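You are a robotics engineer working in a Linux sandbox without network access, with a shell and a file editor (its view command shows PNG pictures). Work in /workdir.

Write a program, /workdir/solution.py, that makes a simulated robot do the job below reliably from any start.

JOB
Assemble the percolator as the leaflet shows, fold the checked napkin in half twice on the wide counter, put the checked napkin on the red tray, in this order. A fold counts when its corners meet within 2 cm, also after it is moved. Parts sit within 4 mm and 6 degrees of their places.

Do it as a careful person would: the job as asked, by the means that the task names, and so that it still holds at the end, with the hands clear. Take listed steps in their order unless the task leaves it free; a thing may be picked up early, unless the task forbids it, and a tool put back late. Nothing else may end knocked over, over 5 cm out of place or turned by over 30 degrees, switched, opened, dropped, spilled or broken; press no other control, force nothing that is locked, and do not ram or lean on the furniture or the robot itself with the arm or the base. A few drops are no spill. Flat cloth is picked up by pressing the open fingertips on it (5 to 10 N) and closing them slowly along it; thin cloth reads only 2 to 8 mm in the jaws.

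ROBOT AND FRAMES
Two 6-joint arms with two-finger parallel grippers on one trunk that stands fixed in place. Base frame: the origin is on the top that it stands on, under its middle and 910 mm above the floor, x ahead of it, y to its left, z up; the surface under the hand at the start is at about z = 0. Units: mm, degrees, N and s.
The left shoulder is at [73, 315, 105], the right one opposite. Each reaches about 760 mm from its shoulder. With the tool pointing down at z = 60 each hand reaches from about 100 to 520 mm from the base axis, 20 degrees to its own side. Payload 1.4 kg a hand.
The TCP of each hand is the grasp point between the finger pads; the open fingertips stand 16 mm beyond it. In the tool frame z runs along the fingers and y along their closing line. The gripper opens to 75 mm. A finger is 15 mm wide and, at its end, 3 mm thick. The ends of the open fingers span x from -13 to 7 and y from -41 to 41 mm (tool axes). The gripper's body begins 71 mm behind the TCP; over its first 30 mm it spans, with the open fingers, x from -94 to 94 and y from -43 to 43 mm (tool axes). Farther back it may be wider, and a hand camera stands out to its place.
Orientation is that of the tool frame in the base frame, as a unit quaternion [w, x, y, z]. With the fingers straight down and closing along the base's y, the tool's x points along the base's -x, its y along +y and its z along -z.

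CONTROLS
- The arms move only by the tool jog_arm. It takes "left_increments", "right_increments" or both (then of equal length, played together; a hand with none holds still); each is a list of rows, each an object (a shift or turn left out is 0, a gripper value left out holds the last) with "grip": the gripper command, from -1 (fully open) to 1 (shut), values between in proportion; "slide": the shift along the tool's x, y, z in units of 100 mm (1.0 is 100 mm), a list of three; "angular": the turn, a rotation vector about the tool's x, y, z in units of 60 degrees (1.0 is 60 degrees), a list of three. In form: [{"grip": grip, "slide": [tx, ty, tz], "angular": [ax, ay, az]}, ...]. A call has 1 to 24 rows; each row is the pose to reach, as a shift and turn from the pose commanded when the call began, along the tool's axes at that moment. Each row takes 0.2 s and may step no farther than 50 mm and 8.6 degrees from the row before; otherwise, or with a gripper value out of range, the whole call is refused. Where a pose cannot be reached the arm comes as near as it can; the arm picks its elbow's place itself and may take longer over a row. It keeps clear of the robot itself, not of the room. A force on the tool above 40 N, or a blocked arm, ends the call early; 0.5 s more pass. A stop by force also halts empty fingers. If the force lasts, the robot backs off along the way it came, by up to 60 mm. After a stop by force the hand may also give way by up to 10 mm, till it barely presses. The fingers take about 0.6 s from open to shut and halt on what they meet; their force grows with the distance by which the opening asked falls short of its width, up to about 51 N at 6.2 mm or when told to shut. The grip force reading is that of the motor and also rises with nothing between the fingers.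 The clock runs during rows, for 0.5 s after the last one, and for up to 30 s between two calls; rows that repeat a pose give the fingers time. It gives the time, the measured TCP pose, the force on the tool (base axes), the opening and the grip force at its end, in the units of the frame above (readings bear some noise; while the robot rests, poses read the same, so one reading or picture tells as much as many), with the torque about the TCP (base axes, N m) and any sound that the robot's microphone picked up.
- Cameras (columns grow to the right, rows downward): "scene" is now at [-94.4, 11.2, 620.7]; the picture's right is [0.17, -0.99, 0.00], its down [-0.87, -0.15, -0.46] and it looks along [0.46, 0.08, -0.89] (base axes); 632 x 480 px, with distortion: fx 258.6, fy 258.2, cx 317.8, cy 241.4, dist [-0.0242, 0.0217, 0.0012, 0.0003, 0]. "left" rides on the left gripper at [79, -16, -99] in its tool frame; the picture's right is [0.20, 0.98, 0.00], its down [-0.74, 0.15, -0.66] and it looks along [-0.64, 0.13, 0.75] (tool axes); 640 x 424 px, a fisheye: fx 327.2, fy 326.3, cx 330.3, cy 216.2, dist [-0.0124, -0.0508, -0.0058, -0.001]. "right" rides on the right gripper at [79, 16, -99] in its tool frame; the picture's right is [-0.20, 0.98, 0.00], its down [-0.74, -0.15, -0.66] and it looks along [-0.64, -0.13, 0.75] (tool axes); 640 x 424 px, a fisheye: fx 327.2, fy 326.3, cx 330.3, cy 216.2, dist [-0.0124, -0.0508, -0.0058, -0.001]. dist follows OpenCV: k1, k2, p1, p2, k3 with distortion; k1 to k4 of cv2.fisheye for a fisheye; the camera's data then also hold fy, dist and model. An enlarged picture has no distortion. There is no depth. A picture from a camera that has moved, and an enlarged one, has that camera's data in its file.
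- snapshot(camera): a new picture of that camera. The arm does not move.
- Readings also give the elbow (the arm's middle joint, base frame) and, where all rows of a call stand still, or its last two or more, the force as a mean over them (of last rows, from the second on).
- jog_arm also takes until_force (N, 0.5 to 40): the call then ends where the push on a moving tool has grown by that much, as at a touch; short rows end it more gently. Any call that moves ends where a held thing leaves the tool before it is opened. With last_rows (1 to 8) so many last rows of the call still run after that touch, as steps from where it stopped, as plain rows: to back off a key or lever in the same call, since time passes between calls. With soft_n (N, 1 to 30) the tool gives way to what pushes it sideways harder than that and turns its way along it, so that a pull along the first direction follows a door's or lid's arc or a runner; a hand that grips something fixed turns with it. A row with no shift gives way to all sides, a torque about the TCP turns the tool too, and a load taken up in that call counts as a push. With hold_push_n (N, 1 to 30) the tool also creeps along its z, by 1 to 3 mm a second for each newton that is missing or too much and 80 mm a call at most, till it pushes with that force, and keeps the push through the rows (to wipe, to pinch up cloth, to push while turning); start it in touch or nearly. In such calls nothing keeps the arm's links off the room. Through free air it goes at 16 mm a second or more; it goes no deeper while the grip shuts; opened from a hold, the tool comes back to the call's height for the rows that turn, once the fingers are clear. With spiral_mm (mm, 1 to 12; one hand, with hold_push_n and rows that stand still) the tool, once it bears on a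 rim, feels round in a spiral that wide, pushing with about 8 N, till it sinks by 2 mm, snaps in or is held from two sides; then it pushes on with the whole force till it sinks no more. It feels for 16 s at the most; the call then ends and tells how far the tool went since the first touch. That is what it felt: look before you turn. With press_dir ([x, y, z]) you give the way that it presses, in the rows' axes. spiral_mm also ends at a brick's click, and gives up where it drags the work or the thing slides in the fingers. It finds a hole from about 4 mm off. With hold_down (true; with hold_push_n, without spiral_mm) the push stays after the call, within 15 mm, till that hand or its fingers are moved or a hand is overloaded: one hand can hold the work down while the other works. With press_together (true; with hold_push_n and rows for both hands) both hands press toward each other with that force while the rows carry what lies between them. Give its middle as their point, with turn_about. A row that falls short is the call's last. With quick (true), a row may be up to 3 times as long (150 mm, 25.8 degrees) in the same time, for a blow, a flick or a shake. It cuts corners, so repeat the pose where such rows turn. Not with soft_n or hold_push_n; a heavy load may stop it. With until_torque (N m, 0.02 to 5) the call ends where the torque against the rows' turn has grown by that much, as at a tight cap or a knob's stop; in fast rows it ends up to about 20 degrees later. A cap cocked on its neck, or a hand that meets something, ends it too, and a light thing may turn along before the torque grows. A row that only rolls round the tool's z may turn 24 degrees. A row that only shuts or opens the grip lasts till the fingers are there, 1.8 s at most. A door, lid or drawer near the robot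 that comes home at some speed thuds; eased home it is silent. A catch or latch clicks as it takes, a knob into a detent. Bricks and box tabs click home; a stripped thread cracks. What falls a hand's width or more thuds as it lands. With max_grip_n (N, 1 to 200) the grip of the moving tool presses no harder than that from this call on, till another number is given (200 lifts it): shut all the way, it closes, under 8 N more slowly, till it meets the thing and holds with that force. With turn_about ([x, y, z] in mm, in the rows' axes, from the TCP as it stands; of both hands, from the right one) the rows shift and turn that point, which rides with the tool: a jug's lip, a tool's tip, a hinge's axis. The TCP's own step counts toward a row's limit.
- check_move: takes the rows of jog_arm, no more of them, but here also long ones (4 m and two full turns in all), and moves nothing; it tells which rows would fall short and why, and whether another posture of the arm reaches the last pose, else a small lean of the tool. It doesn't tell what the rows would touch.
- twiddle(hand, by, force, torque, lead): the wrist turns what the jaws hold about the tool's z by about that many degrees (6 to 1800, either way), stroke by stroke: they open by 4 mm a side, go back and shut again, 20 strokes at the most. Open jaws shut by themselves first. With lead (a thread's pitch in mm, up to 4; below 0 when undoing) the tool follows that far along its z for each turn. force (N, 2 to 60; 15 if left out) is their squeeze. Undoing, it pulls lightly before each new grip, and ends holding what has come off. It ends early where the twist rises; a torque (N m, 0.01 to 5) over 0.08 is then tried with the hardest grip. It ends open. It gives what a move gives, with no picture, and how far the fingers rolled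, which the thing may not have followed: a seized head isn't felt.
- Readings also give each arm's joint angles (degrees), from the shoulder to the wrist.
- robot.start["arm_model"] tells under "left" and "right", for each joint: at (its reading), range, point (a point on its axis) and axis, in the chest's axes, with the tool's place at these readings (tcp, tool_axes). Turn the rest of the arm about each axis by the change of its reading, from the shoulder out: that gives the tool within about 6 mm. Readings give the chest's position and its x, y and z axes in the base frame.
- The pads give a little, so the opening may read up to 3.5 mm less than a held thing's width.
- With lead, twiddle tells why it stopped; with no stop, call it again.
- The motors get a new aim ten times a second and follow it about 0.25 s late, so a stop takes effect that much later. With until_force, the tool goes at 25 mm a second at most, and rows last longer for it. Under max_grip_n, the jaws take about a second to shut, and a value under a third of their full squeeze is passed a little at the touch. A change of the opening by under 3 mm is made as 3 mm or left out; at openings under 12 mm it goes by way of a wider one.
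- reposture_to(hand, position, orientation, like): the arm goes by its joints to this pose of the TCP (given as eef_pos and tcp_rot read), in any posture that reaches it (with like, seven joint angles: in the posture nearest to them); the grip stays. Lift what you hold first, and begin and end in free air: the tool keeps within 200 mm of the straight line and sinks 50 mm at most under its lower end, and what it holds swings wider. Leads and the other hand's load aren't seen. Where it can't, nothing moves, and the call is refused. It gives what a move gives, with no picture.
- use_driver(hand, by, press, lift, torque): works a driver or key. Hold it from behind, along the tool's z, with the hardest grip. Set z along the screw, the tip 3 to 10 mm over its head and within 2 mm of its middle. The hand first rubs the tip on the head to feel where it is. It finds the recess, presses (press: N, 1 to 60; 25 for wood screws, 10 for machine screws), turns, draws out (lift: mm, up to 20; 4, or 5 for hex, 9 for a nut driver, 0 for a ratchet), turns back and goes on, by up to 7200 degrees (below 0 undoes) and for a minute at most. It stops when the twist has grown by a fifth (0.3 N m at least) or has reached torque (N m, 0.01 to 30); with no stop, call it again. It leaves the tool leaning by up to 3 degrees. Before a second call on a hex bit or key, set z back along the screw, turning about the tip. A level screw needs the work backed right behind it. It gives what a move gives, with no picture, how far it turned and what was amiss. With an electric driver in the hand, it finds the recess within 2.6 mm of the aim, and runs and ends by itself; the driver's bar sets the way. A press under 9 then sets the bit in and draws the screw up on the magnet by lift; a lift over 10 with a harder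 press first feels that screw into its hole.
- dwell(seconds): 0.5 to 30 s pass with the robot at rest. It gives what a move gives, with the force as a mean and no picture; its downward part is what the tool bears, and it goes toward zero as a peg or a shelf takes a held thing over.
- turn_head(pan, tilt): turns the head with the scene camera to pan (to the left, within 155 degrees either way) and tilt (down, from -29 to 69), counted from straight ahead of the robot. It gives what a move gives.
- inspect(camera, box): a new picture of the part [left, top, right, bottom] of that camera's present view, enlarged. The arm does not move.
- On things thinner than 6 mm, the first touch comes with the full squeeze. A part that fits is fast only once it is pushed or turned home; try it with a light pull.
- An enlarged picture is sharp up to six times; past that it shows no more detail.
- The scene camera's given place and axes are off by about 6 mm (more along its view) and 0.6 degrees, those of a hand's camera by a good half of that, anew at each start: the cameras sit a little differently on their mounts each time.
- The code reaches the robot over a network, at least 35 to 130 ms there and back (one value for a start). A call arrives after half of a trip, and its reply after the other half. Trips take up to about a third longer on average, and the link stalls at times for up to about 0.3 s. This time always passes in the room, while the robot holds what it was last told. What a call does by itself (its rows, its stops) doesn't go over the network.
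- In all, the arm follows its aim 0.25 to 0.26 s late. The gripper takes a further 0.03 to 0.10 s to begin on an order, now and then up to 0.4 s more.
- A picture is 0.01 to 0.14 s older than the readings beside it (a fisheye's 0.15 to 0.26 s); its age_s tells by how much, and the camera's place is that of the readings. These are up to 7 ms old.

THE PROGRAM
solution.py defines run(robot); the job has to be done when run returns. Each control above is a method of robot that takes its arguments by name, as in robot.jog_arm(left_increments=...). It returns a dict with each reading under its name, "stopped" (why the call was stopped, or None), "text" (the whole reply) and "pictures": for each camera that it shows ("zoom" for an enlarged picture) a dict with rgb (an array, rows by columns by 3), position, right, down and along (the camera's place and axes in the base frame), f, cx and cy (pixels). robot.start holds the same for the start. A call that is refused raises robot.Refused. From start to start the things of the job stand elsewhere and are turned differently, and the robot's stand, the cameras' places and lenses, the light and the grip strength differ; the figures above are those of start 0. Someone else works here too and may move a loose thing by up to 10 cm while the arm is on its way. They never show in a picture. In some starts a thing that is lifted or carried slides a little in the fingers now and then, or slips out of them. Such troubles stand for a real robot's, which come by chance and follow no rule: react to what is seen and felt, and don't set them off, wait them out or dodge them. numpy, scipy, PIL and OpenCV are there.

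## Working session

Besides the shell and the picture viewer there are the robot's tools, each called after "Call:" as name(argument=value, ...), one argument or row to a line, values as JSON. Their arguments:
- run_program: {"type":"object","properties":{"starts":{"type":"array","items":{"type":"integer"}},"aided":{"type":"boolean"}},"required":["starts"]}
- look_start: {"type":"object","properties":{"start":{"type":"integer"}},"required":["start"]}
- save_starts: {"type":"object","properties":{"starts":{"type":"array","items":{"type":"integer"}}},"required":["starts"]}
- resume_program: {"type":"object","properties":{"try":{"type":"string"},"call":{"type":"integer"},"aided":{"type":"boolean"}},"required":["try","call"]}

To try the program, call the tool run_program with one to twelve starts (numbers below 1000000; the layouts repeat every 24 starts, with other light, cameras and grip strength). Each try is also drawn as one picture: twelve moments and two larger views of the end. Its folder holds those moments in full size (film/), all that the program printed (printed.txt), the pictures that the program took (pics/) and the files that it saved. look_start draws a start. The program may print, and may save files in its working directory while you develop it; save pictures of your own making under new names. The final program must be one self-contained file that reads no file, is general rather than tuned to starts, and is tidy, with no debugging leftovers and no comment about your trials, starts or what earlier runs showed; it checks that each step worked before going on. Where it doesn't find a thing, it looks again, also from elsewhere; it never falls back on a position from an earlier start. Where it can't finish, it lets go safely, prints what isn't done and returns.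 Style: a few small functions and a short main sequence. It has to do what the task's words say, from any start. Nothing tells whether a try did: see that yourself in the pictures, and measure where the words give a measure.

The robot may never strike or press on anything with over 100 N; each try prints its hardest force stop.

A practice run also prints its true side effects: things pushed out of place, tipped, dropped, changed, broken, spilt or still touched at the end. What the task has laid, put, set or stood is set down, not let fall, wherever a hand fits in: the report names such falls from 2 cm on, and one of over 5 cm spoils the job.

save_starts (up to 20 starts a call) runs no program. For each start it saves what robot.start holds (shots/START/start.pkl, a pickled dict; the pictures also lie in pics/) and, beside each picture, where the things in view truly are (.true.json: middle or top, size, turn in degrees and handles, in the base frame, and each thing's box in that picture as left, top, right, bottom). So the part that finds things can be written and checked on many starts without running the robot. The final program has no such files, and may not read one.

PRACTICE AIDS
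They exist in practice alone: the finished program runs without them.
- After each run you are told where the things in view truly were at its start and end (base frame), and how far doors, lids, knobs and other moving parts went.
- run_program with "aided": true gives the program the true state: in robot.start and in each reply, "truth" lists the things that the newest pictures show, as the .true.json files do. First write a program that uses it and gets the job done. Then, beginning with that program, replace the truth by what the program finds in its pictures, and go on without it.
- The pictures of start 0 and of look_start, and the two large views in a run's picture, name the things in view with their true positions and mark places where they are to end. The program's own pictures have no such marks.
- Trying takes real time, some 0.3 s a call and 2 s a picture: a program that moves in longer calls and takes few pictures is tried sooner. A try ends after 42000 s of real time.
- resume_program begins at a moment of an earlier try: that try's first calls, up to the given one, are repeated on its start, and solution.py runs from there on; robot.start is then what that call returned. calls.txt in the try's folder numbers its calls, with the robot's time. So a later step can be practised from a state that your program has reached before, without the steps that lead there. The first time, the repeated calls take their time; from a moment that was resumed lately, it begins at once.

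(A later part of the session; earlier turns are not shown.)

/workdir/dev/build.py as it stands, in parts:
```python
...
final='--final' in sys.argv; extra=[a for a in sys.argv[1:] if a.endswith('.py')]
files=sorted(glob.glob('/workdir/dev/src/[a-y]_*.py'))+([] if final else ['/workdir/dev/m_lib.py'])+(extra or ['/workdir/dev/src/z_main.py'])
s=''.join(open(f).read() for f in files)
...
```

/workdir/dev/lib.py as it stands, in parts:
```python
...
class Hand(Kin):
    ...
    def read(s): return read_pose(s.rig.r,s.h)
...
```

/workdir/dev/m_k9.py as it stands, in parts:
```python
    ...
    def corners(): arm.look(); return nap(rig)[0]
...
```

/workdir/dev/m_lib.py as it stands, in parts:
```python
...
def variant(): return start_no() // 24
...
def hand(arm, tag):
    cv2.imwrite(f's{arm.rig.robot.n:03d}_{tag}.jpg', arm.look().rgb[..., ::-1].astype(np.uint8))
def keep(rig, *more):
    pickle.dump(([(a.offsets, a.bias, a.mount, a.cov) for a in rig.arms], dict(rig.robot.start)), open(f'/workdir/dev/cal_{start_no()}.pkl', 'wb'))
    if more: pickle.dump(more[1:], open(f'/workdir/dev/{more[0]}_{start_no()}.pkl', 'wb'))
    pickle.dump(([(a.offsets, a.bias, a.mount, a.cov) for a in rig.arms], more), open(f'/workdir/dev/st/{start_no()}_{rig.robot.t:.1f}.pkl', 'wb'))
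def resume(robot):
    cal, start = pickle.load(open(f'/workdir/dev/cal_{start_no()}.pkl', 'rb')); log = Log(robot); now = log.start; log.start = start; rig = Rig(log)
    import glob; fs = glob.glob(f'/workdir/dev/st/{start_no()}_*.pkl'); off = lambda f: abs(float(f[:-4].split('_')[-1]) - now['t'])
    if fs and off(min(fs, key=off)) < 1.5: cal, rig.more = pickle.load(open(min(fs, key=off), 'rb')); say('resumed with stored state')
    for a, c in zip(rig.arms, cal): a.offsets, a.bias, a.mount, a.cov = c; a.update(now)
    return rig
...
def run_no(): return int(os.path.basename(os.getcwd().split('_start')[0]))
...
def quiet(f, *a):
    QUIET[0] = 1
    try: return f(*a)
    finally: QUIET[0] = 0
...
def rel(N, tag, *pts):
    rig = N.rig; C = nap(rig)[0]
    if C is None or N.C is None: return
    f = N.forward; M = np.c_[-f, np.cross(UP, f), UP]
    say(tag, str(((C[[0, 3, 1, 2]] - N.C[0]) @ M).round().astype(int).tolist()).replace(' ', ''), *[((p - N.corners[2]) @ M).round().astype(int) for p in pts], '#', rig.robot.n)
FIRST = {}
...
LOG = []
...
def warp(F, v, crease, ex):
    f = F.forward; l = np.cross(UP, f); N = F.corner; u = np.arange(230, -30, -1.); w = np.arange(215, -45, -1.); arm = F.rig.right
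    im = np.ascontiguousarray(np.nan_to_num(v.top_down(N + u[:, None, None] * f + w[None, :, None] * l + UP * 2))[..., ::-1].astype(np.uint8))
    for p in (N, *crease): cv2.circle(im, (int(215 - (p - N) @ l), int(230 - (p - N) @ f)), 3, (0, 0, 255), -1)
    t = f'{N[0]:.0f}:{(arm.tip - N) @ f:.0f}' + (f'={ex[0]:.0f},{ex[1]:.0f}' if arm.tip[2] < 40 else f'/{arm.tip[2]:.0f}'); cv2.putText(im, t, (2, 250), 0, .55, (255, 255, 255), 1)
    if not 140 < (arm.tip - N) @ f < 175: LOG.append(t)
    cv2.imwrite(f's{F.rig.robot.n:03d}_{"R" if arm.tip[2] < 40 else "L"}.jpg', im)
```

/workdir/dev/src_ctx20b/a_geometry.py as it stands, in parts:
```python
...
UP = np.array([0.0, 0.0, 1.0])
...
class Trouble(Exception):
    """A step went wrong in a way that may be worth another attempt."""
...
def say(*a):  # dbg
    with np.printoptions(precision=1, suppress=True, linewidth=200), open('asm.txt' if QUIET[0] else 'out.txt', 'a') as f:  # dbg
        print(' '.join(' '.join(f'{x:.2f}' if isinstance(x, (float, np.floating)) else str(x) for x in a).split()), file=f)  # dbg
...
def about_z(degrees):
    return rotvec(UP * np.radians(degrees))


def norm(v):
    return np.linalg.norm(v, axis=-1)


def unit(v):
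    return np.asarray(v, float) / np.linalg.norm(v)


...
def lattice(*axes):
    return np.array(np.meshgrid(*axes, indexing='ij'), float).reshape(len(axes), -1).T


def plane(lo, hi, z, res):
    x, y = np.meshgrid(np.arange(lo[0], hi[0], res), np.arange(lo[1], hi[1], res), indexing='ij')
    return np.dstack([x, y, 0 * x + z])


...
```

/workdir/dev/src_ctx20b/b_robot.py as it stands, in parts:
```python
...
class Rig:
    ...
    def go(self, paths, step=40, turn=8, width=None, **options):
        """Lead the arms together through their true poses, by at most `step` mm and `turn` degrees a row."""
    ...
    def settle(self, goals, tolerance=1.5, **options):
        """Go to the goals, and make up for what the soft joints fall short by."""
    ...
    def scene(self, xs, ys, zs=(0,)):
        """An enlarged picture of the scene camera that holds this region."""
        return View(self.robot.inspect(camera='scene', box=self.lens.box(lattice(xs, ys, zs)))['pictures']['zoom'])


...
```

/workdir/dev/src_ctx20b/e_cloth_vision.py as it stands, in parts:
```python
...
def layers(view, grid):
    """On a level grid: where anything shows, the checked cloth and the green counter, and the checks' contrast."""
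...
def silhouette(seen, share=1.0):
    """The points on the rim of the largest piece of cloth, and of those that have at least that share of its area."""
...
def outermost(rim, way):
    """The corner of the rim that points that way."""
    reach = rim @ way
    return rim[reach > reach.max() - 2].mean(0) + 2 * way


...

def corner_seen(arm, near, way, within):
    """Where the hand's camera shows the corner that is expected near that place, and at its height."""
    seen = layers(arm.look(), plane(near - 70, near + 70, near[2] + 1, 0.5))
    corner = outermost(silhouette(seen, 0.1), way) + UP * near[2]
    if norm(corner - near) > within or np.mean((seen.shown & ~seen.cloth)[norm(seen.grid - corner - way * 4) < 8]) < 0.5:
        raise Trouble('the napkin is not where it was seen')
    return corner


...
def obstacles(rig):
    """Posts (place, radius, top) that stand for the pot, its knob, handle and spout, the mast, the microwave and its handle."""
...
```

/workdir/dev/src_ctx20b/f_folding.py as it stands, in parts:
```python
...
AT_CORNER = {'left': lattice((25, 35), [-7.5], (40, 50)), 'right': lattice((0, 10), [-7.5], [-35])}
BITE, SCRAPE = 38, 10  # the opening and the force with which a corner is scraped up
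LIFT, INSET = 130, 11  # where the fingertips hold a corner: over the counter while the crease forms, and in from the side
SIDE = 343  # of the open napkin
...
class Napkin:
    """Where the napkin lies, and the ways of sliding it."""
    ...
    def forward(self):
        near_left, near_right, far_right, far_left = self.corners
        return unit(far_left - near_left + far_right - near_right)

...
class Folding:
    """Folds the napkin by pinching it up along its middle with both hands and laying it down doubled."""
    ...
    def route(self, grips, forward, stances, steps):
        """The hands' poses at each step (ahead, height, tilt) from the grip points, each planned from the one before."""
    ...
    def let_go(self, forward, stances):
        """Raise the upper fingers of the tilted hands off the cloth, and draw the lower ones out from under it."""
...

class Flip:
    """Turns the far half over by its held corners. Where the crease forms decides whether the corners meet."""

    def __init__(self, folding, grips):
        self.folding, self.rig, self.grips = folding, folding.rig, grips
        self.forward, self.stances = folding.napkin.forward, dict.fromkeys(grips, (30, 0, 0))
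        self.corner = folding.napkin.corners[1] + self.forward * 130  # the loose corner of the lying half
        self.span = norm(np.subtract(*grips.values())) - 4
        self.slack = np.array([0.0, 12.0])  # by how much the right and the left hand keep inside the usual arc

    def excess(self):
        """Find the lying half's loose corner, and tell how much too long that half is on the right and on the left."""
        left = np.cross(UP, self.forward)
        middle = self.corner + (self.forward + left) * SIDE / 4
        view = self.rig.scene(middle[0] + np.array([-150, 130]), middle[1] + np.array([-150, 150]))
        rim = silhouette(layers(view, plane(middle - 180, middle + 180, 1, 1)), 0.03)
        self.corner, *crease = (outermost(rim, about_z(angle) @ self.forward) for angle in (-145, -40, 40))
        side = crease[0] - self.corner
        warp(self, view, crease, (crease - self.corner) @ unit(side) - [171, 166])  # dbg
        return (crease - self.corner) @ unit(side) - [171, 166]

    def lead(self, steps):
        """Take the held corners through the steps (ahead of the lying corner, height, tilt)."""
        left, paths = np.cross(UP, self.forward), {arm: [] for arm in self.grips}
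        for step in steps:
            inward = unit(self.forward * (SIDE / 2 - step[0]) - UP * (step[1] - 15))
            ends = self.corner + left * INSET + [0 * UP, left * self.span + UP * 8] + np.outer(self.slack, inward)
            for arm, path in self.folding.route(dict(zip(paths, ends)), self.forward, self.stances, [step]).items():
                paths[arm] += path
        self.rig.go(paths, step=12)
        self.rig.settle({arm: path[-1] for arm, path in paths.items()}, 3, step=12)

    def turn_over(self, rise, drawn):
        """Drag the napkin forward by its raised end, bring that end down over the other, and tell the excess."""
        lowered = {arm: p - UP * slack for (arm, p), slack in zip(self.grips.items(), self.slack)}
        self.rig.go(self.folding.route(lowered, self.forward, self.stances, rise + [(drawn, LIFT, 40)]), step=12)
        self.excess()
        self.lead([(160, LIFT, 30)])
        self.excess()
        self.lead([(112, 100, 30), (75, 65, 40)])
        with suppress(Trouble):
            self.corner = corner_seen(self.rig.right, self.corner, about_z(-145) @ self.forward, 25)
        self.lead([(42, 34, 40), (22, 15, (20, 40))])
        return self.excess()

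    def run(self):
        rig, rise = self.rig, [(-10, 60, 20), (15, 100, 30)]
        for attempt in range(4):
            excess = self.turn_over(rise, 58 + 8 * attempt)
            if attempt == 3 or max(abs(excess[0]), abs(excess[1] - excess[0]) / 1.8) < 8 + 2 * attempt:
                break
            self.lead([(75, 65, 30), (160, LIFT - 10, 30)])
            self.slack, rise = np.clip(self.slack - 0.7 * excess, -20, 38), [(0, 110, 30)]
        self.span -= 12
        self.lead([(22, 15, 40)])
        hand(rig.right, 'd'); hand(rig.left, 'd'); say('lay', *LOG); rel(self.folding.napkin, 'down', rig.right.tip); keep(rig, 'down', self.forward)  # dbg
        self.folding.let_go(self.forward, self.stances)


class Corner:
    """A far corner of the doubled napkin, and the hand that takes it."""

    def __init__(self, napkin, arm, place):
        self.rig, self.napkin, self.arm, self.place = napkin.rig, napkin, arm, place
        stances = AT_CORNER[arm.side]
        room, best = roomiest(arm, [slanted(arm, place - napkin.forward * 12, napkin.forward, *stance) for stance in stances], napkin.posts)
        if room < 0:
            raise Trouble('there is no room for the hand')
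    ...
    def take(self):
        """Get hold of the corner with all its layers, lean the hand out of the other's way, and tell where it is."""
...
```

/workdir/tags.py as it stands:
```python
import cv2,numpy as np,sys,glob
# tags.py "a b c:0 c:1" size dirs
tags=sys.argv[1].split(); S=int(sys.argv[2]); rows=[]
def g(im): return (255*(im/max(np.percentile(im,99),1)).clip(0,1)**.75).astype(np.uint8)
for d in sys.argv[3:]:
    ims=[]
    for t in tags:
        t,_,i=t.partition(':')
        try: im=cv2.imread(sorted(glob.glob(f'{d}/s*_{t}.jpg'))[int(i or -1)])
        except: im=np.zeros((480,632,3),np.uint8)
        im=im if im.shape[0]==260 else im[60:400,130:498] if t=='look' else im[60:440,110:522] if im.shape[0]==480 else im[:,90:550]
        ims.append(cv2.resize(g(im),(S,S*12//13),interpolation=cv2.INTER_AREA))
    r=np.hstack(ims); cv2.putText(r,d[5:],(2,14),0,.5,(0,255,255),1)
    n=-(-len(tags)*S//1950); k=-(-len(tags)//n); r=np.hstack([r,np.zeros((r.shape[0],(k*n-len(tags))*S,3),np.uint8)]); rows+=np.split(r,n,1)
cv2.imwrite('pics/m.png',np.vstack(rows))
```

View /workdir/pics/m.png

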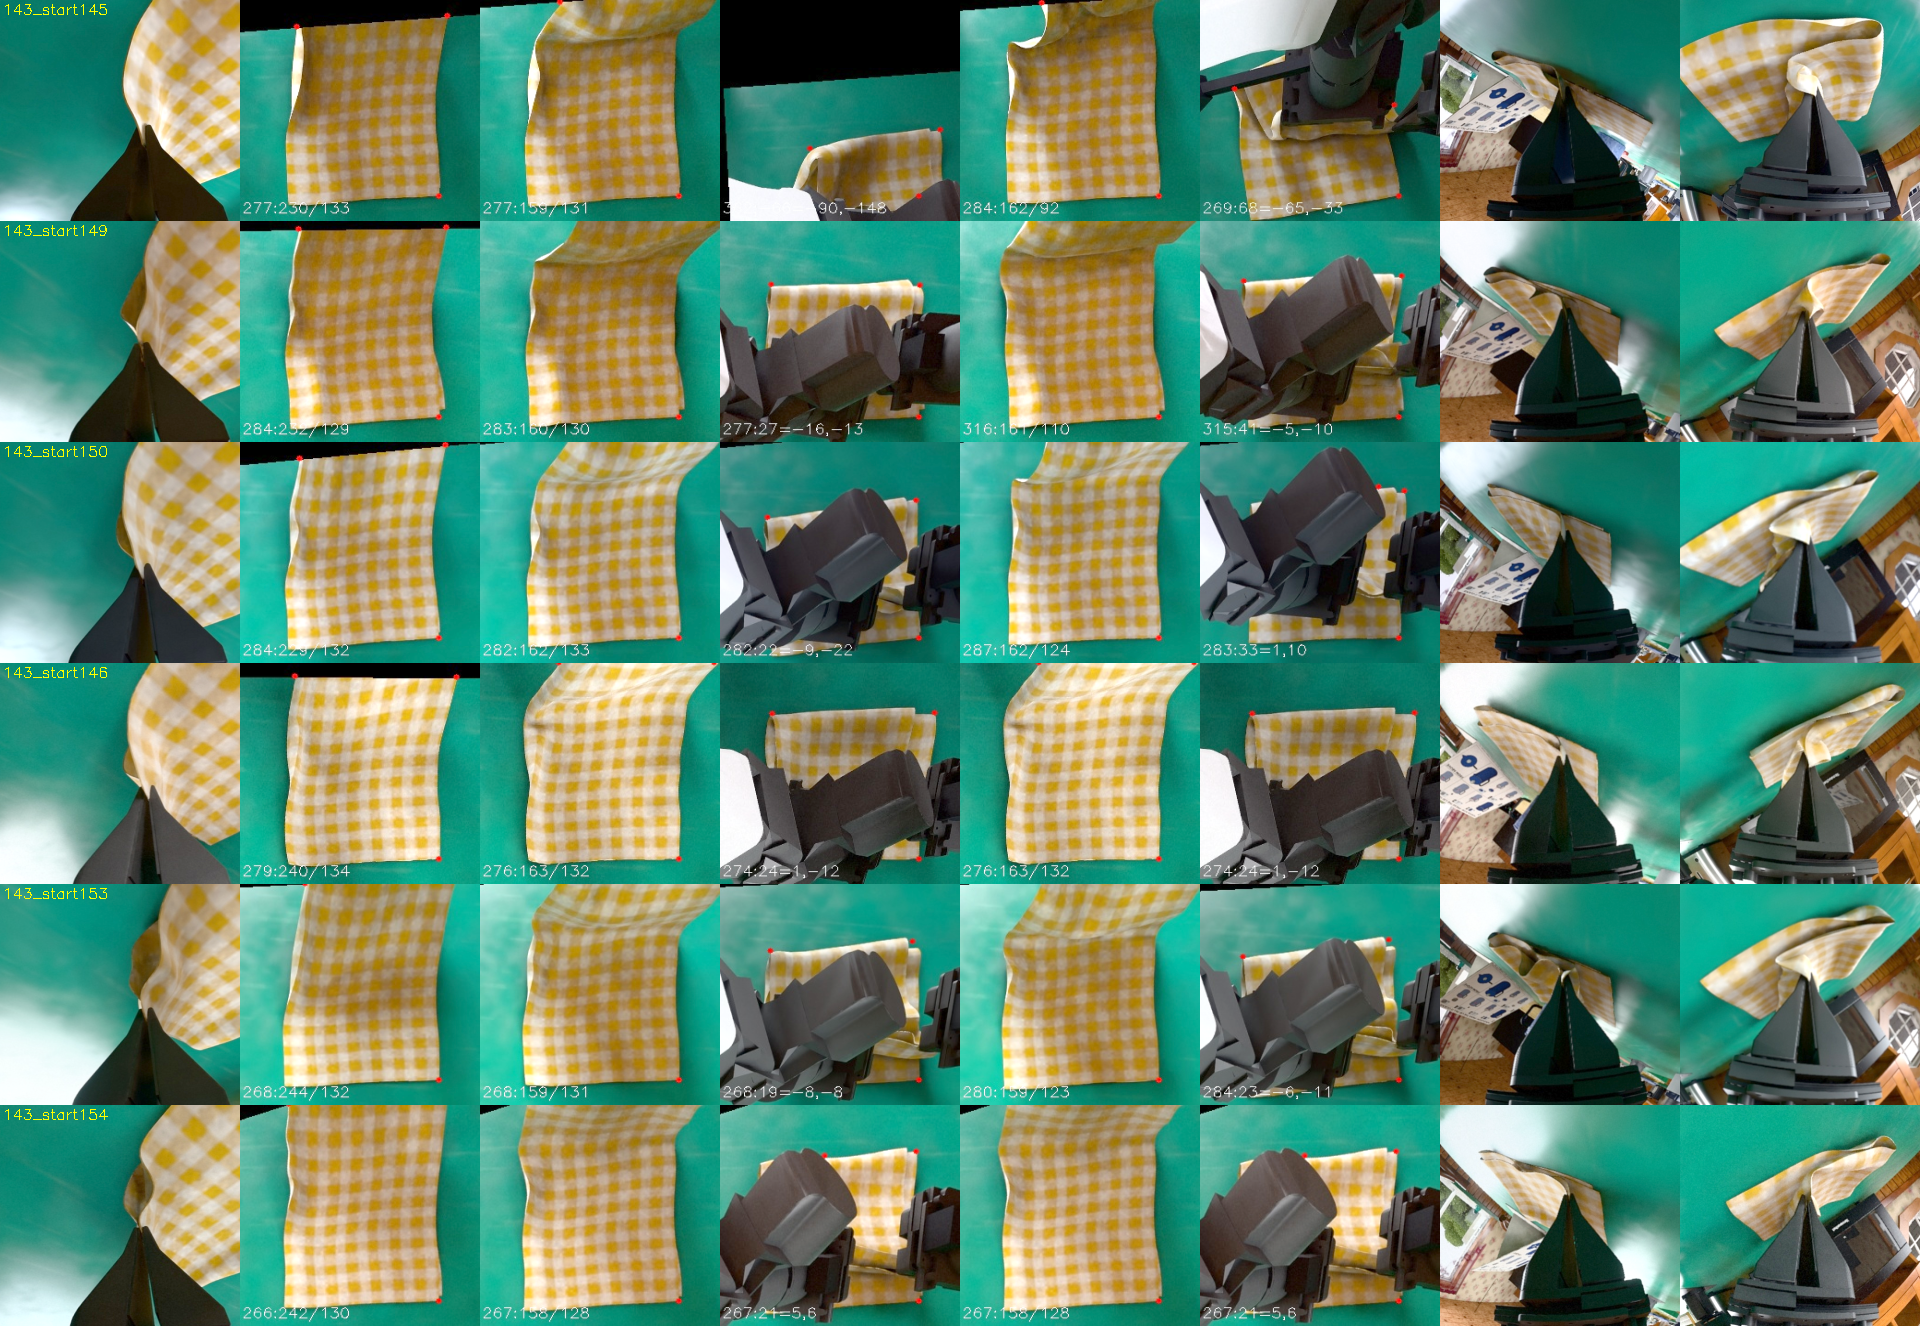

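```bash
cd /workdir
python3 - <<'E'
s=open('dev/src/f_folding.py').read()
a=s.index('class Flip:'); b=s.index('class Corner:')
new='''class Flip:
    """Turns the far half over by its held corners. Where the crease forms decides whether the corners meet."""

    def __init__(self, folding, grips):
        self.folding, self.rig, self.grips = folding, folding.rig, grips
        self.forward, self.stances = folding.napkin.forward, dict.fromkeys(grips, (30, 0, 0))
        self.corner = folding.napkin.corners[1] + self.forward * 130  # the loose corner of the lying half
        self.span = norm(np.subtract(*grips.values()))
        self.slack = np.array([0.0, 6.0])  # by how much the right and the left hand keep inside the usual arc

    def look(self, within):
        """Follow the lying half's loose corner, and tell where the crease's ends are if they show."""
        middle = self.corner + about_z(45) @ self.forward * 120
        view = self.rig.scene(middle[0] + np.array([-150, 130]), middle[1] + np.array([-150, 150]))
        seen = layers(view, plane(middle - 180, middle + 180, 1, 1))
        rim, ways = silhouette(seen, 0.03), [about_z(angle) @ self.forward for angle in (-145, -40, 40)]
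        corner, *crease = (p if stands_free(seen, p := outermost(rim, way), way) else p * np.nan for way in ways)
        if norm(corner - self.corner) < within:
            self.corner = corner
        warp(self, view, crease, self.excess(crease))  # dbg
        return crease

    def excess(self, crease):
        """How much too long the lying half is on the right and on the left; a hidden end is taken to be like the other."""
        sides = crease - self.corner
        excess = sides @ (unit(sides[0]) if np.isfinite(sides).all() else self.forward) - LYING
        known = np.abs(excess) < 45
        return np.where(known, excess, excess[known].sum())

    def lead(self, steps):
        """Take the held corners through the steps (ahead of the lying corner, height, tilt)."""
        left, paths = np.cross(UP, self.forward), {arm: [] for arm in self.grips}
        for step in steps:
            inward = unit(self.forward * (SIDE / 2 - step[0]) - UP * (step[1] - 15))
            ends = self.corner + left * INSET + [0 * UP, left * self.span + UP * 8] + np.outer(self.slack, inward)
            for arm, path in self.folding.route(dict(zip(paths, ends)), self.forward, self.stances, [step]).items():
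                paths[arm] += path
        self.rig.go(paths, step=12)
        self.rig.settle({arm: path[-1] for arm, path in paths.items()}, 3, step=12)

    def draw_out(self):
        """Drag the napkin forward by its raised end. The nearer that brings the other end, the deeper the grips are."""
        closer = {arm: p - np.cross(UP, self.forward) * arm.sign * 4 for arm, p in self.grips.items()}
        self.rig.go(self.folding.route(closer, self.forward, self.stances, [(-10, 60, 20), (15, 100, 30), (58, LIFT - 4, 40)]), step=12)
        self.look(100)
        return np.clip(252 - (self.rig.right.tip - self.corner) @ self.forward, -5, 25)

    def turn_over(self):
        self.lead([(160, LIFT, 30)])
        self.look(50)
        self.lead([(112, 100, 30), (75, 65, 40)])
        seen_from_afar = self.corner
        with suppress(Trouble):
            self.corner = corner_seen(self.rig.right, self.corner, about_z(-145) @ self.forward, 25)
        self.lead([(42, 34, 40), (22, 15, (20, 40))])
        self.corner = seen_from_afar
        return self.excess(self.look(25))

    def run(self):
        depth = self.draw_out()
        self.slack, self.span = self.slack + 0.6 * depth - 3, self.span - 0.7 * max(depth, 0)
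        for attempt in range(3):
            excess = self.turn_over()
            if attempt == 2 or max(abs(excess[0]), abs(excess[1] - excess[0]) / 2) < 10 + 2 * attempt:
                break
            self.lead([(75, 65, 30), (160, LIFT - 10, 30)])
            self.slack = self.slack - np.clip(0.7 * excess, -14, 14)
            self.lead([(230, LIFT - 10, 30), (262 - depth + self.slack[0], LIFT, 40)])
        self.span -= 5 + 0.4 * depth
        self.lead([(22, 15, 40)])
        rig = self.rig; hand(rig.right, 'd'); hand(rig.left, 'd'); say('lay', *LOG); rel(self.folding.napkin, 'down', rig.right.tip); keep(rig, 'down', self.forward)  # dbg
        self.folding.let_go(self.forward, self.stances)


'''
s=s[:a]+new+s[b:]
s=s.replace("LIFT, INSET = 130, 11","LYING = np.array([177, 164])  # how long the lying half looks on its right and left side when the corners will meet\nLIFT, INSET = 130, 8")
open('dev/src/f_folding.py','w').write(s)
s=open('dev/src/e_cloth_vision.py').read()
s=s.replace('''def corner_seen(''','''def stands_free(seen, corner, way):
    """Whether the counter shows beyond the corner, so that it is not where something hides the cloth."""
    near = norm(seen.grid - corner - way * 4) < 10
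    return np.mean(seen.counter[near]) > 0.5 and np.mean((seen.counter | seen.cloth)[near]) > 0.85


def corner_seen(''')
open('dev/src/e_cloth_vision.py','w').write(s)
s=open('dev/m_lib.py').read()
s=s.replace("    for p in (N, *crease): cv2.circle","    for p in (N, *[c for c in crease if np.isfinite(c).all()]): cv2.circle")
open('dev/m_lib.py','w').write(s)
E
cat > dev/m_k35.py <<'E'
def run(robot):
    global BITE, SCRAPE
    exec(open('/workdir/dev/variant.py').read(), globals())
    rig = resume(robot); napkin = Napkin(rig); quiet(napkin.look); napkin.posts = obstacles(rig)
    rig.on_cloth = True; F = Folding(napkin); arms = rig.arms[::-1]
    def pic(tag): m = napkin.middle; cv2.imwrite(f's999_{tag}.jpg', cv2.resize(rig.scene(m[0] + np.array([-130, 130]), m[1] + np.array([-150, 150])).rgb[..., ::-1].astype(np.uint8), (632, 480)))
    try:
        grips = {}
        for arm, corner in zip(arms, napkin.corners[2:]):
            grips[arm] = Corner(napkin, arm, corner).take(); BITE, SCRAPE = 38, 10
        rel(napkin, 'held', rig.right.tip, rig.left.tip); keep(rig, 'held', napkin.corners, napkin.C, napkin.posts, FIRST, list(grips.values()))
        Flip(F, grips).run(); napkin.look(); pic('z'); keep(rig)
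    except Trouble as t: say('FAILED', t, *LOG)
E
echo "BITE = 46" > dev/variant.py; python3 dev/build.py dev/m_k35.py
```

```text
1686 lines
```

Call:
resume_program(
  try="143_start148",
  call=259,
  aided=true,
)

```text
start 148: the program ran to its end; ended at 522 s after 139 calls; force stops 0; side effects: none; picture: runs/144_start148/film.png
truly, at the start (base frame, mm): percolator middle [410.0, 139.0, 58.0], turned -155.0 degrees; pump stem middle [406.0, 322.0, 56.0], turned -88.0 degrees; coil spring middle [348.0, 385.0, 12.0], turned -88.0 degrees; coffee strainer middle [408.0, 449.0, 22.0], turned -88.0 degrees; spreader disc middle [276.0, 445.0, 10.0], turned -88.0 degrees; percolator lid middle [288.0, 321.0, 24.0], turned -88.0 degrees; checked napkin middle [375.0, -202.0, 0.0], its own corners [[186.0, -38.0, 1.0], [214.0, -380.0, 1.0], [555.0, -359.0, 1.0], [527.0, -17.0, 1.0]], 100% lying open; wide counter top [400.0, 20.0, 0.0], turned -90.0 degrees; red tray top [344.0, 381.0, 4.0], turned -88.0 degrees; red tray middle [344.0, 381.0, 6.0], turned -88.0 degrees; microwave door middle [481.0, -543.0, 144.0], turned to 0.0 degrees (shut 0.0, open 100.0); orange t-shirt middle [195.0, 744.0, 2.0], its own corners (two of the hem, then the upper outer ends) [[362.0, 975.0, 2.0], [29.0, 975.0, 2.0], [-57.0, 629.0, 3.0], [447.0, 629.0, 3.0]], the middle of its top edge [195.0, 541.0, 2.0], 100% lying open; microwave time dial middle [236.0, -518.0, 149.0], turned to 0.0 degrees (shut 0.0, open 330.0); microwave stop button middle [258.0, -527.0, 47.0], slid to -0.0 (shut 0.0, open 2.0); microwave start button middle [214.0, -527.0, 47.0], slid to -0.0 (shut 0.0, open 2.0); microwave turntable middle [472.0, -713.0, 49.0], turned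 to 0.0 degrees (shut 0.0, open 90.0)
truly, at the end (base frame, mm): percolator middle [411.0, 140.0, 58.0], turned -157.0 degrees; percolator lid middle [402.0, 136.0, 129.0], turned -119.0 degrees; checked napkin middle [326.0, -238.0, 6.0], its own corners [[261.0, -311.0, 17.0], [259.0, -314.0, 1.0], [248.0, -313.0, 1.0], [255.0, -315.0, 13.0]], 27% lying open; wide counter top [400.0, 20.0, 0.0], turned -90.0 degrees; red tray top [344.0, 381.0, 4.0], turned -88.0 degrees; microwave time dial middle [236.0, -518.0, 149.0], turned to 0.0 degrees (shut 0.0, open 330.0); microwave door middle [481.0, -543.0, 144.0], turned to 0.0 degrees (shut 0.0, open 100.0); red tray middle [344.0, 381.0, 6.0], turned -88.0 degrees; microwave stop button middle [258.0, -527.0, 47.0], slid to -0.0 (shut 0.0, open 2.0); microwave start button middle [214.0, -527.0, 47.0], slid to -0.0 (shut 0.0, open 2.0)
truly, parts that move: microwave door turns from 0 (shut) to 100 (open) degrees: 0 at the start, 0 to 0 on the way, 0 at the end; microwave time dial turns from 0 (shut) to 330 (open) degrees: 0 at the start, 0 to 0 on the way, 0 at the end; microwave stop button slides from 0 (shut) to 2 (open) mm: -0 at the start, -0 to -0 on the way, -0 at the end; microwave start button slides from 0 (shut) to 2 (open) mm: -0 at the start, -0 to -0 on the way, -0 at the end; microwave turntable turns from 0 (shut) to 90 (open) degrees: 0 at the start, 0 to 0 on the way, 0 at the end; toaster cancel button slides from 0 (shut) to 2 (open) mm: -0 at the start, -0 to -0 on the way, -0 at the end; toaster browning dial turns from 0 (shut) to 250 (open) degrees: 100 at the start, 100 to 100 on the way, 100 at the end
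```

Call:
resume_program(
  try="143_start149",
  call=263,
  aided=true,
)

```text
start 149: the program ran to its end; ended at 428 s after 80 calls; force stops 0; side effects: none; picture: runs/145_start149/film.png
truly, at the start (base frame, mm): percolator middle [386.0, 98.0, 58.0], turned -168.0 degrees; pump stem middle [278.0, 461.0, 56.0], turned 86.0 degrees; coil spring middle [329.0, 393.0, 12.0], turned 86.0 degrees; coffee strainer middle [263.0, 336.0, 22.0], turned 86.0 degrees; spreader disc middle [394.0, 326.0, 10.0], turned 86.0 degrees; percolator lid middle [395.0, 450.0, 24.0], turned 86.0 degrees; checked napkin middle [353.0, -197.0, 0.0], its own corners [[136.0, -73.0, 1.0], [228.0, -403.0, 1.0], [560.0, -318.0, 1.0], [468.0, 12.0, 1.0]], 100% lying open; wide counter top [400.0, 70.0, 0.0], turned -90.0 degrees; red tray top [333.0, 397.0, 4.0], turned 86.0 degrees; red tray middle [333.0, 397.0, 6.0], turned 86.0 degrees; microwave door middle [481.0, -493.0, 144.0], turned to 0.0 degrees (shut 0.0, open 100.0); microwave time dial middle [236.0, -468.0, 149.0], turned to 0.0 degrees (shut 0.0, open 330.0); microwave stop button middle [258.0, -477.0, 47.0], slid to -0.0 (shut 0.0, open 2.0); orange t-shirt middle [195.0, 794.0, 2.0], its own corners (two of the hem, then the upper outer ends) [[362.0, 1025.0, 2.0], [29.0, 1025.0, 2.0], [-57.0, 679.0, 3.0], [447.0, 679.0, 3.0]], the middle of its top edge [195.0, 591.0, 2.0], 100% lying open; microwave start button middle [214.0, -477.0, 47.0], slid to -0.0 (shut 0.0, open 2.0); microwave turntable middle [472.0, -663.0, 49.0], turned to 0.0 degrees (shut 0.0, open 90.0)
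truly, at the end (base frame, mm): percolator middle [387.0, 97.0, 58.0], turned -168.0 degrees; percolator lid middle [377.0, 95.0, 129.0], turned 32.0 degrees; checked napkin middle [359.0, -191.0, 4.0], its own corners [[306.0, -285.0, 8.0], [298.0, -286.0, 1.0], [288.0, -281.0, 1.0], [300.0, -281.0, 12.0]], 28% lying open; red tray top [333.0, 397.0, 4.0], turned 86.0 degrees; microwave time dial middle [236.0, -468.0, 149.0], turned to 0.0 degrees (shut 0.0, open 330.0); microwave door middle [481.0, -493.0, 144.0], turned to 0.0 degrees (shut 0.0, open 100.0); microwave stop button middle [258.0, -477.0, 47.0], slid to -0.0 (shut 0.0, open 2.0); glass dish middle [425.0, -678.0, 296.0], turned 180.0 degrees; microwave start button middle [214.0, -477.0, 47.0], slid to -0.0 (shut 0.0, open 2.0); red tray middle [333.0, 397.0, 6.0], turned 86.0 degrees
truly, parts that move: microwave door turns from 0 (shut) to 100 (open) degrees: 0 at the start, 0 to 0 on the way, 0 at the end; microwave time dial turns from 0 (shut) to 330 (open) degrees: 0 at the start, 0 to 0 on the way, 0 at the end; microwave stop button slides from 0 (shut) to 2 (open) mm: -0 at the start, -0 to -0 on the way, -0 at the end; microwave start button slides from 0 (shut) to 2 (open) mm: -0 at the start, -0 to -0 on the way, -0 at the end; microwave turntable turns from 0 (shut) to 90 (open) degrees: 0 at the start, 0 to 0 on the way, 0 at the end; toaster cancel button slides from 0 (shut) to 2 (open) mm: -0 at the start, -0 to -0 on the way, -0 at the end; toaster browning dial turns from 0 (shut) to 250 (open) degrees: 100 at the start, 100 to 100 on the way, 100 at the end
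```

```bash
cd /workdir; grep -h "^scrape\|^lay\|^look\|FAILED\|^down" runs/14[45]_*/out.txt; python3 tags.py "a:0 b:0 c:0 R:0 d:0 d:1 z" 270 runs/14[45]_*
```

```text
scrape r [6,0,(-21,7),(-34,22)] 1.90 13 [[2,-46,54],[-1,1,12]]
scrape r [5,1,(-19,6),(-33,23)] 2.10 51 [[4,2,17],[1,2,-2]]
scrape l [5,-3,(-34,5),(-53,21)] 2.10 37
lay 282:227/130 264:180/118 263:40=-1,-27 263:42=0,36 271:44=1,32
down [[167,-58,11],[176,-65,27],[193,-73,0],[203,-72,0]] [166 -54 14] # 133
look [ 346. -242.] -1 [164. 185.] gaps 16 21 8 11 13 14 [[5,2],[3,-1],[-8,0],[-1,-2]] z 46 # 138
scrape r [5,2,(-19,7),(-27,20)] 2.70 55 [[-3,-2,7],[2,-2,11]]
scrape l [5,-1,(-29,7),(-61,37)] 1.60 43
lay 277:237/129 277:27=-1,7
down [[175,6,19],[171,3,16],[189,-7,0],[198,0,0]] [169 10 15] # 74
look [ 353. -174.] 8 [172. 161.] gaps 11 20 8 11 12 16 [[8,-3],[0,-3],[-10,4],[2,2]] z 28 # 79
```

View /workdir/pics/m.png

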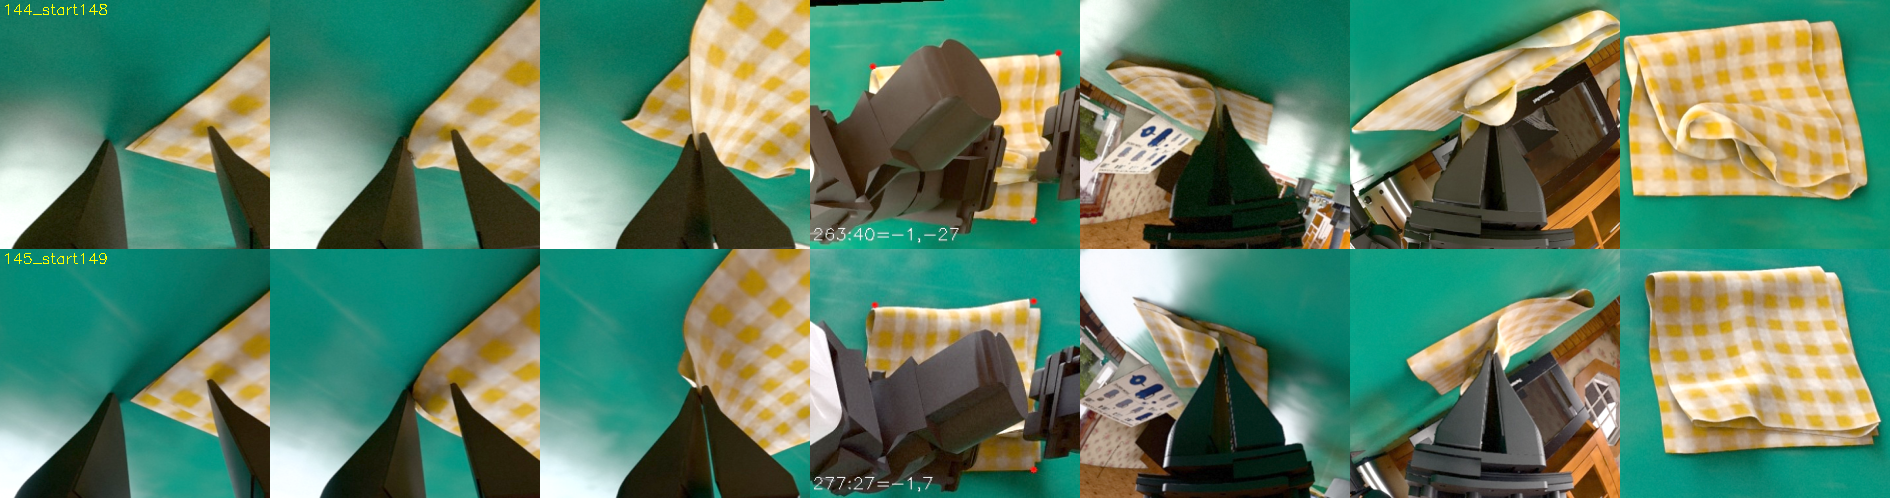

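```bash
cd /workdir
cat > dev/variant.py <<'E'
BITE, tilt, swing = {146: (46, -6.3, -35), 147: (54, -7, -35), 148: (46, -7, -20)}[run_no()]
AT_CORNER['right'] = lattice((0, 10), [tilt], [swing])
_held = Corner.is_held
def once(s): raise Trouble(str(_held(s)))
Corner.is_held = once
E
```

```text
(no output)
```

Call:
resume_program(
  try="143_start148",
  call=259,
  aided=true,
)

```text
start 148: the program ran to its end; ended at 362 s after 26 calls; force stops 0; side effects: gingham napkin is still touched; picture: runs/146_start148/film.png
truly, at the start (base frame, mm): percolator middle [410.0, 139.0, 58.0], turned -155.0 degrees; pump stem middle [406.0, 322.0, 56.0], turned -88.0 degrees; coil spring middle [348.0, 385.0, 12.0], turned -88.0 degrees; coffee strainer middle [408.0, 449.0, 22.0], turned -88.0 degrees; spreader disc middle [276.0, 445.0, 10.0], turned -88.0 degrees; percolator lid middle [288.0, 321.0, 24.0], turned -88.0 degrees; checked napkin middle [375.0, -202.0, 0.0], its own corners [[186.0, -38.0, 1.0], [214.0, -380.0, 1.0], [555.0, -359.0, 1.0], [527.0, -17.0, 1.0]], 100% lying open; wide counter top [400.0, 20.0, 0.0], turned -90.0 degrees; red tray top [344.0, 381.0, 4.0], turned -88.0 degrees; red tray middle [344.0, 381.0, 6.0], turned -88.0 degrees; microwave door middle [481.0, -543.0, 144.0], turned to 0.0 degrees (shut 0.0, open 100.0); orange t-shirt middle [195.0, 744.0, 2.0], its own corners (two of the hem, then the upper outer ends) [[362.0, 975.0, 2.0], [29.0, 975.0, 2.0], [-57.0, 629.0, 3.0], [447.0, 629.0, 3.0]], the middle of its top edge [195.0, 541.0, 2.0], 100% lying open; microwave time dial middle [236.0, -518.0, 149.0], turned to 0.0 degrees (shut 0.0, open 330.0); microwave stop button middle [258.0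, -527.0, 47.0], slid to -0.0 (shut 0.0, open 2.0); microwave start button middle [214.0, -527.0, 47.0], slid to -0.0 (shut 0.0, open 2.0); microwave turntable middle [472.0, -713.0, 49.0], turned to 0.0 degrees (shut 0.0, open 90.0)
truly, at the end (base frame, mm): percolator middle [411.0, 140.0, 58.0], turned -157.0 degrees; percolator lid middle [402.0, 136.0, 129.0], turned -119.0 degrees; checked napkin middle [288.0, -176.0, 6.0], its own corners [[414.0, -211.0, 52.0], [124.0, -258.0, 1.0], [120.0, -255.0, 2.0], [412.0, -214.0, 58.0]], 47% lying open; wide counter top [400.0, 20.0, 0.0], turned -90.0 degrees; red tray top [344.0, 381.0, 4.0], turned -88.0 degrees; microwave door middle [481.0, -543.0, 144.0], turned to 0.0 degrees (shut 0.0, open 100.0); microwave stop button middle [258.0, -527.0, 47.0], slid to -0.0 (shut 0.0, open 2.0); microwave time dial middle [236.0, -518.0, 149.0], turned to 0.0 degrees (shut 0.0, open 330.0); microwave start button middle [214.0, -527.0, 47.0], slid to -0.0 (shut 0.0, open 2.0); red tray middle [344.0, 381.0, 6.0], turned -88.0 degrees
truly, parts that move: microwave door turns from 0 (shut) to 100 (open) degrees: 0 at the start, 0 to 0 on the way, 0 at the end; microwave time dial turns from 0 (shut) to 330 (open) degrees: 0 at the start, 0 to 0 on the way, 0 at the end; microwave stop button slides from 0 (shut) to 2 (open) mm: -0 at the start, -0 to -0 on the way, -0 at the end; microwave start button slides from 0 (shut) to 2 (open) mm: -0 at the start, -0 to -0 on the way, -0 at the end; microwave turntable turns from 0 (shut) to 90 (open) degrees: 0 at the start, 0 to 0 on the way, 0 at the end
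```

Call:
resume_program(
  try="143_start148",
  call=259,
  aided=true,
)

```text
start 148: the program ran to its end; ended at 363 s after 26 calls; force stops 0; side effects: gingham napkin is still touched; picture: runs/147_start148/film.png
truly, at the start (base frame, mm): percolator middle [410.0, 139.0, 58.0], turned -155.0 degrees; pump stem middle [406.0, 322.0, 56.0], turned -88.0 degrees; coil spring middle [348.0, 385.0, 12.0], turned -88.0 degrees; coffee strainer middle [408.0, 449.0, 22.0], turned -88.0 degrees; spreader disc middle [276.0, 445.0, 10.0], turned -88.0 degrees; percolator lid middle [288.0, 321.0, 24.0], turned -88.0 degrees; checked napkin middle [375.0, -202.0, 0.0], its own corners [[186.0, -38.0, 1.0], [214.0, -380.0, 1.0], [555.0, -359.0, 1.0], [527.0, -17.0, 1.0]], 100% lying open; wide counter top [400.0, 20.0, 0.0], turned -90.0 degrees; red tray top [344.0, 381.0, 4.0], turned -88.0 degrees; red tray middle [344.0, 381.0, 6.0], turned -88.0 degrees; microwave door middle [481.0, -543.0, 144.0], turned to 0.0 degrees (shut 0.0, open 100.0); orange t-shirt middle [195.0, 744.0, 2.0], its own corners (two of the hem, then the upper outer ends) [[362.0, 975.0, 2.0], [29.0, 975.0, 2.0], [-57.0, 629.0, 3.0], [447.0, 629.0, 3.0]], the middle of its top edge [195.0, 541.0, 2.0], 100% lying open; microwave time dial middle [236.0, -518.0, 149.0], turned to 0.0 degrees (shut 0.0, open 330.0); microwave stop button middle [258.0, -527.0, 47.0], slid to -0.0 (shut 0.0, open 2.0); microwave start button middle [214.0, -527.0, 47.0], slid to -0.0 (shut 0.0, open 2.0); microwave turntable middle [472.0, -713.0, 49.0], turned to 0.0 degrees (shut 0.0, open 90.0)
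truly, at the end (base frame, mm): percolator middle [411.0, 140.0, 58.0], turned -157.0 degrees; percolator lid middle [402.0, 136.0, 129.0], turned -119.0 degrees; checked napkin middle [279.0, -172.0, 7.0], its own corners [[407.0, -214.0, 62.0], [117.0, -256.0, 1.0], [113.0, -253.0, 2.0], [405.0, -216.0, 61.0]], 47% lying open; wide counter top [400.0, 20.0, 0.0], turned -90.0 degrees; red tray top [344.0, 381.0, 4.0], turned -88.0 degrees; microwave stop button middle [258.0, -527.0, 47.0], slid to -0.0 (shut 0.0, open 2.0); microwave door middle [481.0, -543.0, 144.0], turned to 0.0 degrees (shut 0.0, open 100.0); microwave time dial middle [236.0, -518.0, 149.0], turned to 0.0 degrees (shut 0.0, open 330.0); microwave start button middle [214.0, -527.0, 47.0], slid to -0.0 (shut 0.0, open 2.0); red tray middle [344.0, 381.0, 6.0], turned -88.0 degrees
truly, parts that move: microwave door turns from 0 (shut) to 100 (open) degrees: 0 at the start, 0 to 0 on the way, 0 at the end; microwave time dial turns from 0 (shut) to 330 (open) degrees: 0 at the start, 0 to 0 on the way, 0 at the end; microwave stop button slides from 0 (shut) to 2 (open) mm: -0 at the start, -0 to -0 on the way, -0 at the end; microwave start button slides from 0 (shut) to 2 (open) mm: -0 at the start, -0 to -0 on the way, -0 at the end; microwave turntable turns from 0 (shut) to 90 (open) degrees: 0 at the start, 0 to 0 on the way, 0 at the end
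```

Call:
resume_program(
  try="143_start148",
  call=259,
  aided=true,
)

```text
start 148: the program ran to its end; ended at 361 s after 25 calls; force stops 0; side effects: gingham napkin is still touched; picture: runs/148_start148/film.png
truly, at the start (base frame, mm): percolator middle [410.0, 139.0, 58.0], turned -155.0 degrees; pump stem middle [406.0, 322.0, 56.0], turned -88.0 degrees; coil spring middle [348.0, 385.0, 12.0], turned -88.0 degrees; coffee strainer middle [408.0, 449.0, 22.0], turned -88.0 degrees; spreader disc middle [276.0, 445.0, 10.0], turned -88.0 degrees; percolator lid middle [288.0, 321.0, 24.0], turned -88.0 degrees; checked napkin middle [375.0, -202.0, 0.0], its own corners [[186.0, -38.0, 1.0], [214.0, -380.0, 1.0], [555.0, -359.0, 1.0], [527.0, -17.0, 1.0]], 100% lying open; wide counter top [400.0, 20.0, 0.0], turned -90.0 degrees; red tray top [344.0, 381.0, 4.0], turned -88.0 degrees; red tray middle [344.0, 381.0, 6.0], turned -88.0 degrees; microwave door middle [481.0, -543.0, 144.0], turned to 0.0 degrees (shut 0.0, open 100.0); orange t-shirt middle [195.0, 744.0, 2.0], its own corners (two of the hem, then the upper outer ends) [[362.0, 975.0, 2.0], [29.0, 975.0, 2.0], [-57.0, 629.0, 3.0], [447.0, 629.0, 3.0]], the middle of its top edge [195.0, 541.0, 2.0], 100% lying open; microwave time dial middle [236.0, -518.0, 149.0], turned to 0.0 degrees (shut 0.0, open 330.0); microwave stop button middle [258.0, -527.0, 47.0], slid to -0.0 (shut 0.0, open 2.0); microwave start button middle [214.0, -527.0, 47.0], slid to -0.0 (shut 0.0, open 2.0); microwave turntable middle [472.0, -713.0, 49.0], turned to 0.0 degrees (shut 0.0, open 90.0)
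truly, at the end (base frame, mm): percolator middle [411.0, 140.0, 58.0], turned -157.0 degrees; percolator lid middle [402.0, 136.0, 129.0], turned -119.0 degrees; checked napkin middle [290.0, -173.0, 7.0], its own corners [[399.0, -234.0, 47.0], [129.0, -256.0, 1.0], [123.0, -253.0, 2.0], [403.0, -225.0, 54.0]], 47% lying open; wide counter top [400.0, 20.0, 0.0], turned -90.0 degrees; red tray top [344.0, 381.0, 4.0], turned -88.0 degrees; microwave stop button middle [258.0, -527.0, 47.0], slid to -0.0 (shut 0.0, open 2.0); microwave door middle [481.0, -543.0, 144.0], turned to 0.0 degrees (shut 0.0, open 100.0); microwave time dial middle [236.0, -518.0, 149.0], turned to 0.0 degrees (shut 0.0, open 330.0); microwave start button middle [214.0, -527.0, 47.0], slid to -0.0 (shut 0.0, open 2.0); red tray middle [344.0, 381.0, 6.0], turned -88.0 degrees
truly, parts that move: microwave door turns from 0 (shut) to 100 (open) degrees: 0 at the start, 0 to 0 on the way, 0 at the end; microwave time dial turns from 0 (shut) to 330 (open) degrees: 0 at the start, 0 to 0 on the way, 0 at the end; microwave stop button slides from 0 (shut) to 2 (open) mm: -0 at the start, -0 to -0 on the way, -0 at the end; microwave start button slides from 0 (shut) to 2 (open) mm: -0 at the start, -0 to -0 on the way, -0 at the end; microwave turntable turns from 0 (shut) to 90 (open) degrees: 0 at the start, 0 to 0 on the way, 0 at the end
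```

```bash
cd /workdir; grep -h "^scrape\|^lay\|^look\|FAILED\|^down" runs/14[678]_*/out.txt; python3 tags.py "a:0 b:0 c:0" 270 runs/14[678]_*
```

```text
scrape r [6,1,(-20,5),(-30,16)] 2.60 52 [[-6,1,10],[-3,1,4]]
FAILED True
scrape r [6,2,(-18,9),(-33,29)] 2.40 55 [[-3,2,1],[0,3,2]]
FAILED True
scrape r [6,0,(-21,4),(-22,13)] 2.90 55 [[4,2,16],[-6,3,10]]
FAILED True
```

View /workdir/pics/m.png

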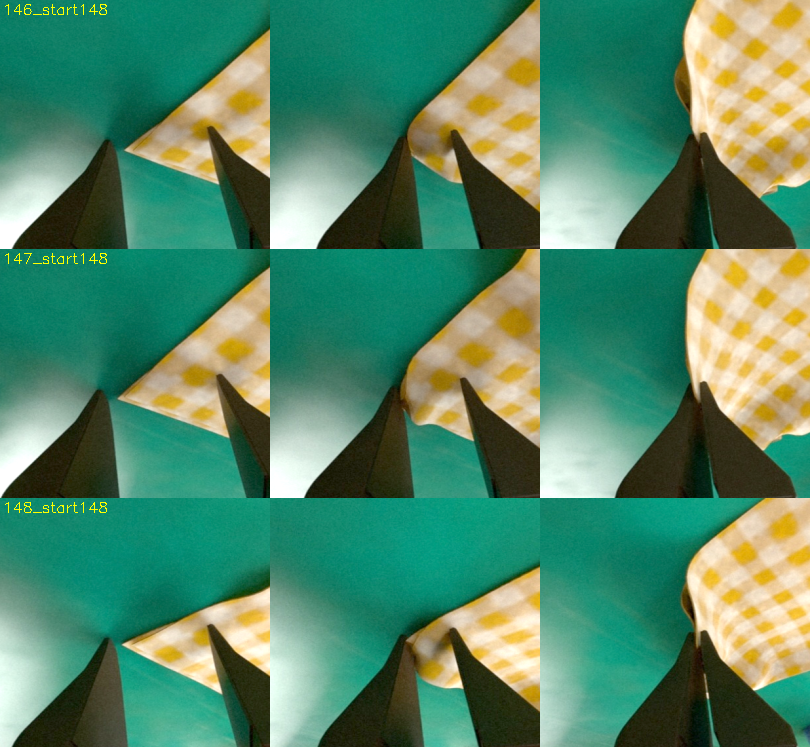

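```bash
cd /workdir
python3 - <<'E'
import cv2,glob,numpy as np
def g(im): return (255*(im/max(np.percentile(im,99),1)).clip(0,1)**.75).astype(np.uint8)
cols=[]
for n in (144,147,151,154,155,146,148,149):
    d=f'runs/143_start{n}'; ims=[cv2.resize(g(cv2.imread(sorted(glob.glob(f'{d}/s*_{t}.jpg'))[0])[80:380,120:500]),(240,190),interpolation=cv2.INTER_AREA) for t in 'ABC']
    c=np.vstack(ims); cv2.putText(c,str(n),(2,14),0,.5,(0,255,255),1); cols.append(c)
cv2.imwrite('pics/m.png',np.hstack(cols))
E
for n in 151 154; do tail -7 runs/143_start$n/out.txt | cut -c1-130; tail -4 runs/143_start$n/calls.txt | tr '\n' ' '; done
```

```text
touch left 0.89
slid [-94. 135. -14.] 12
look [173. 67.] 25 [171. 172.] gaps 11 8 11 7 16 9 [[-2,-2],[5,-6],[1,-1],[-3,8]] z 26 # 479
lane [173. 67. 25.] [150. 120. 54.] 8.24
approach left [172.9 67.1] 345 0 38.06
NOTE stopped in row 1 (left hand): the force on the tool passed its limit at 41 N (the readings are from after the stop); the comm
FAILED stopped in row 1 (left hand): the force on the tool passed its limit at 41 N (the readings are from after the stop); the co
483 591.7 s jog_arm 484 592.6 s jog_arm 485 593.4 s jog_arm 486 594.3 s jog_arm approach left [200.1 67.3] 15 0 30.14
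touch left -1.21
slid [-19. 33. -9.] 12
look [177. 111.] -12 [168. 169.] gaps 9 9 12 8 19 14 [[-1,4],[8,2],[3,-4],[-11,-2]] z 26 # 454
approach left [192.7 184.2] -12.24 1 4.75
NOTE stopped in row 1 (left hand): the force on the tool passed its limit at 52 N (the readings are from after the stop); the comm
FAILED stopped in row 1 (left hand): the force on the tool passed its limit at 52 N (the readings are from after the stop); the co
457 557.7 s snapshot 458 559.1 s jog_arm 459 560.1 s jog_arm 460 561.0 s jog_arm 
```

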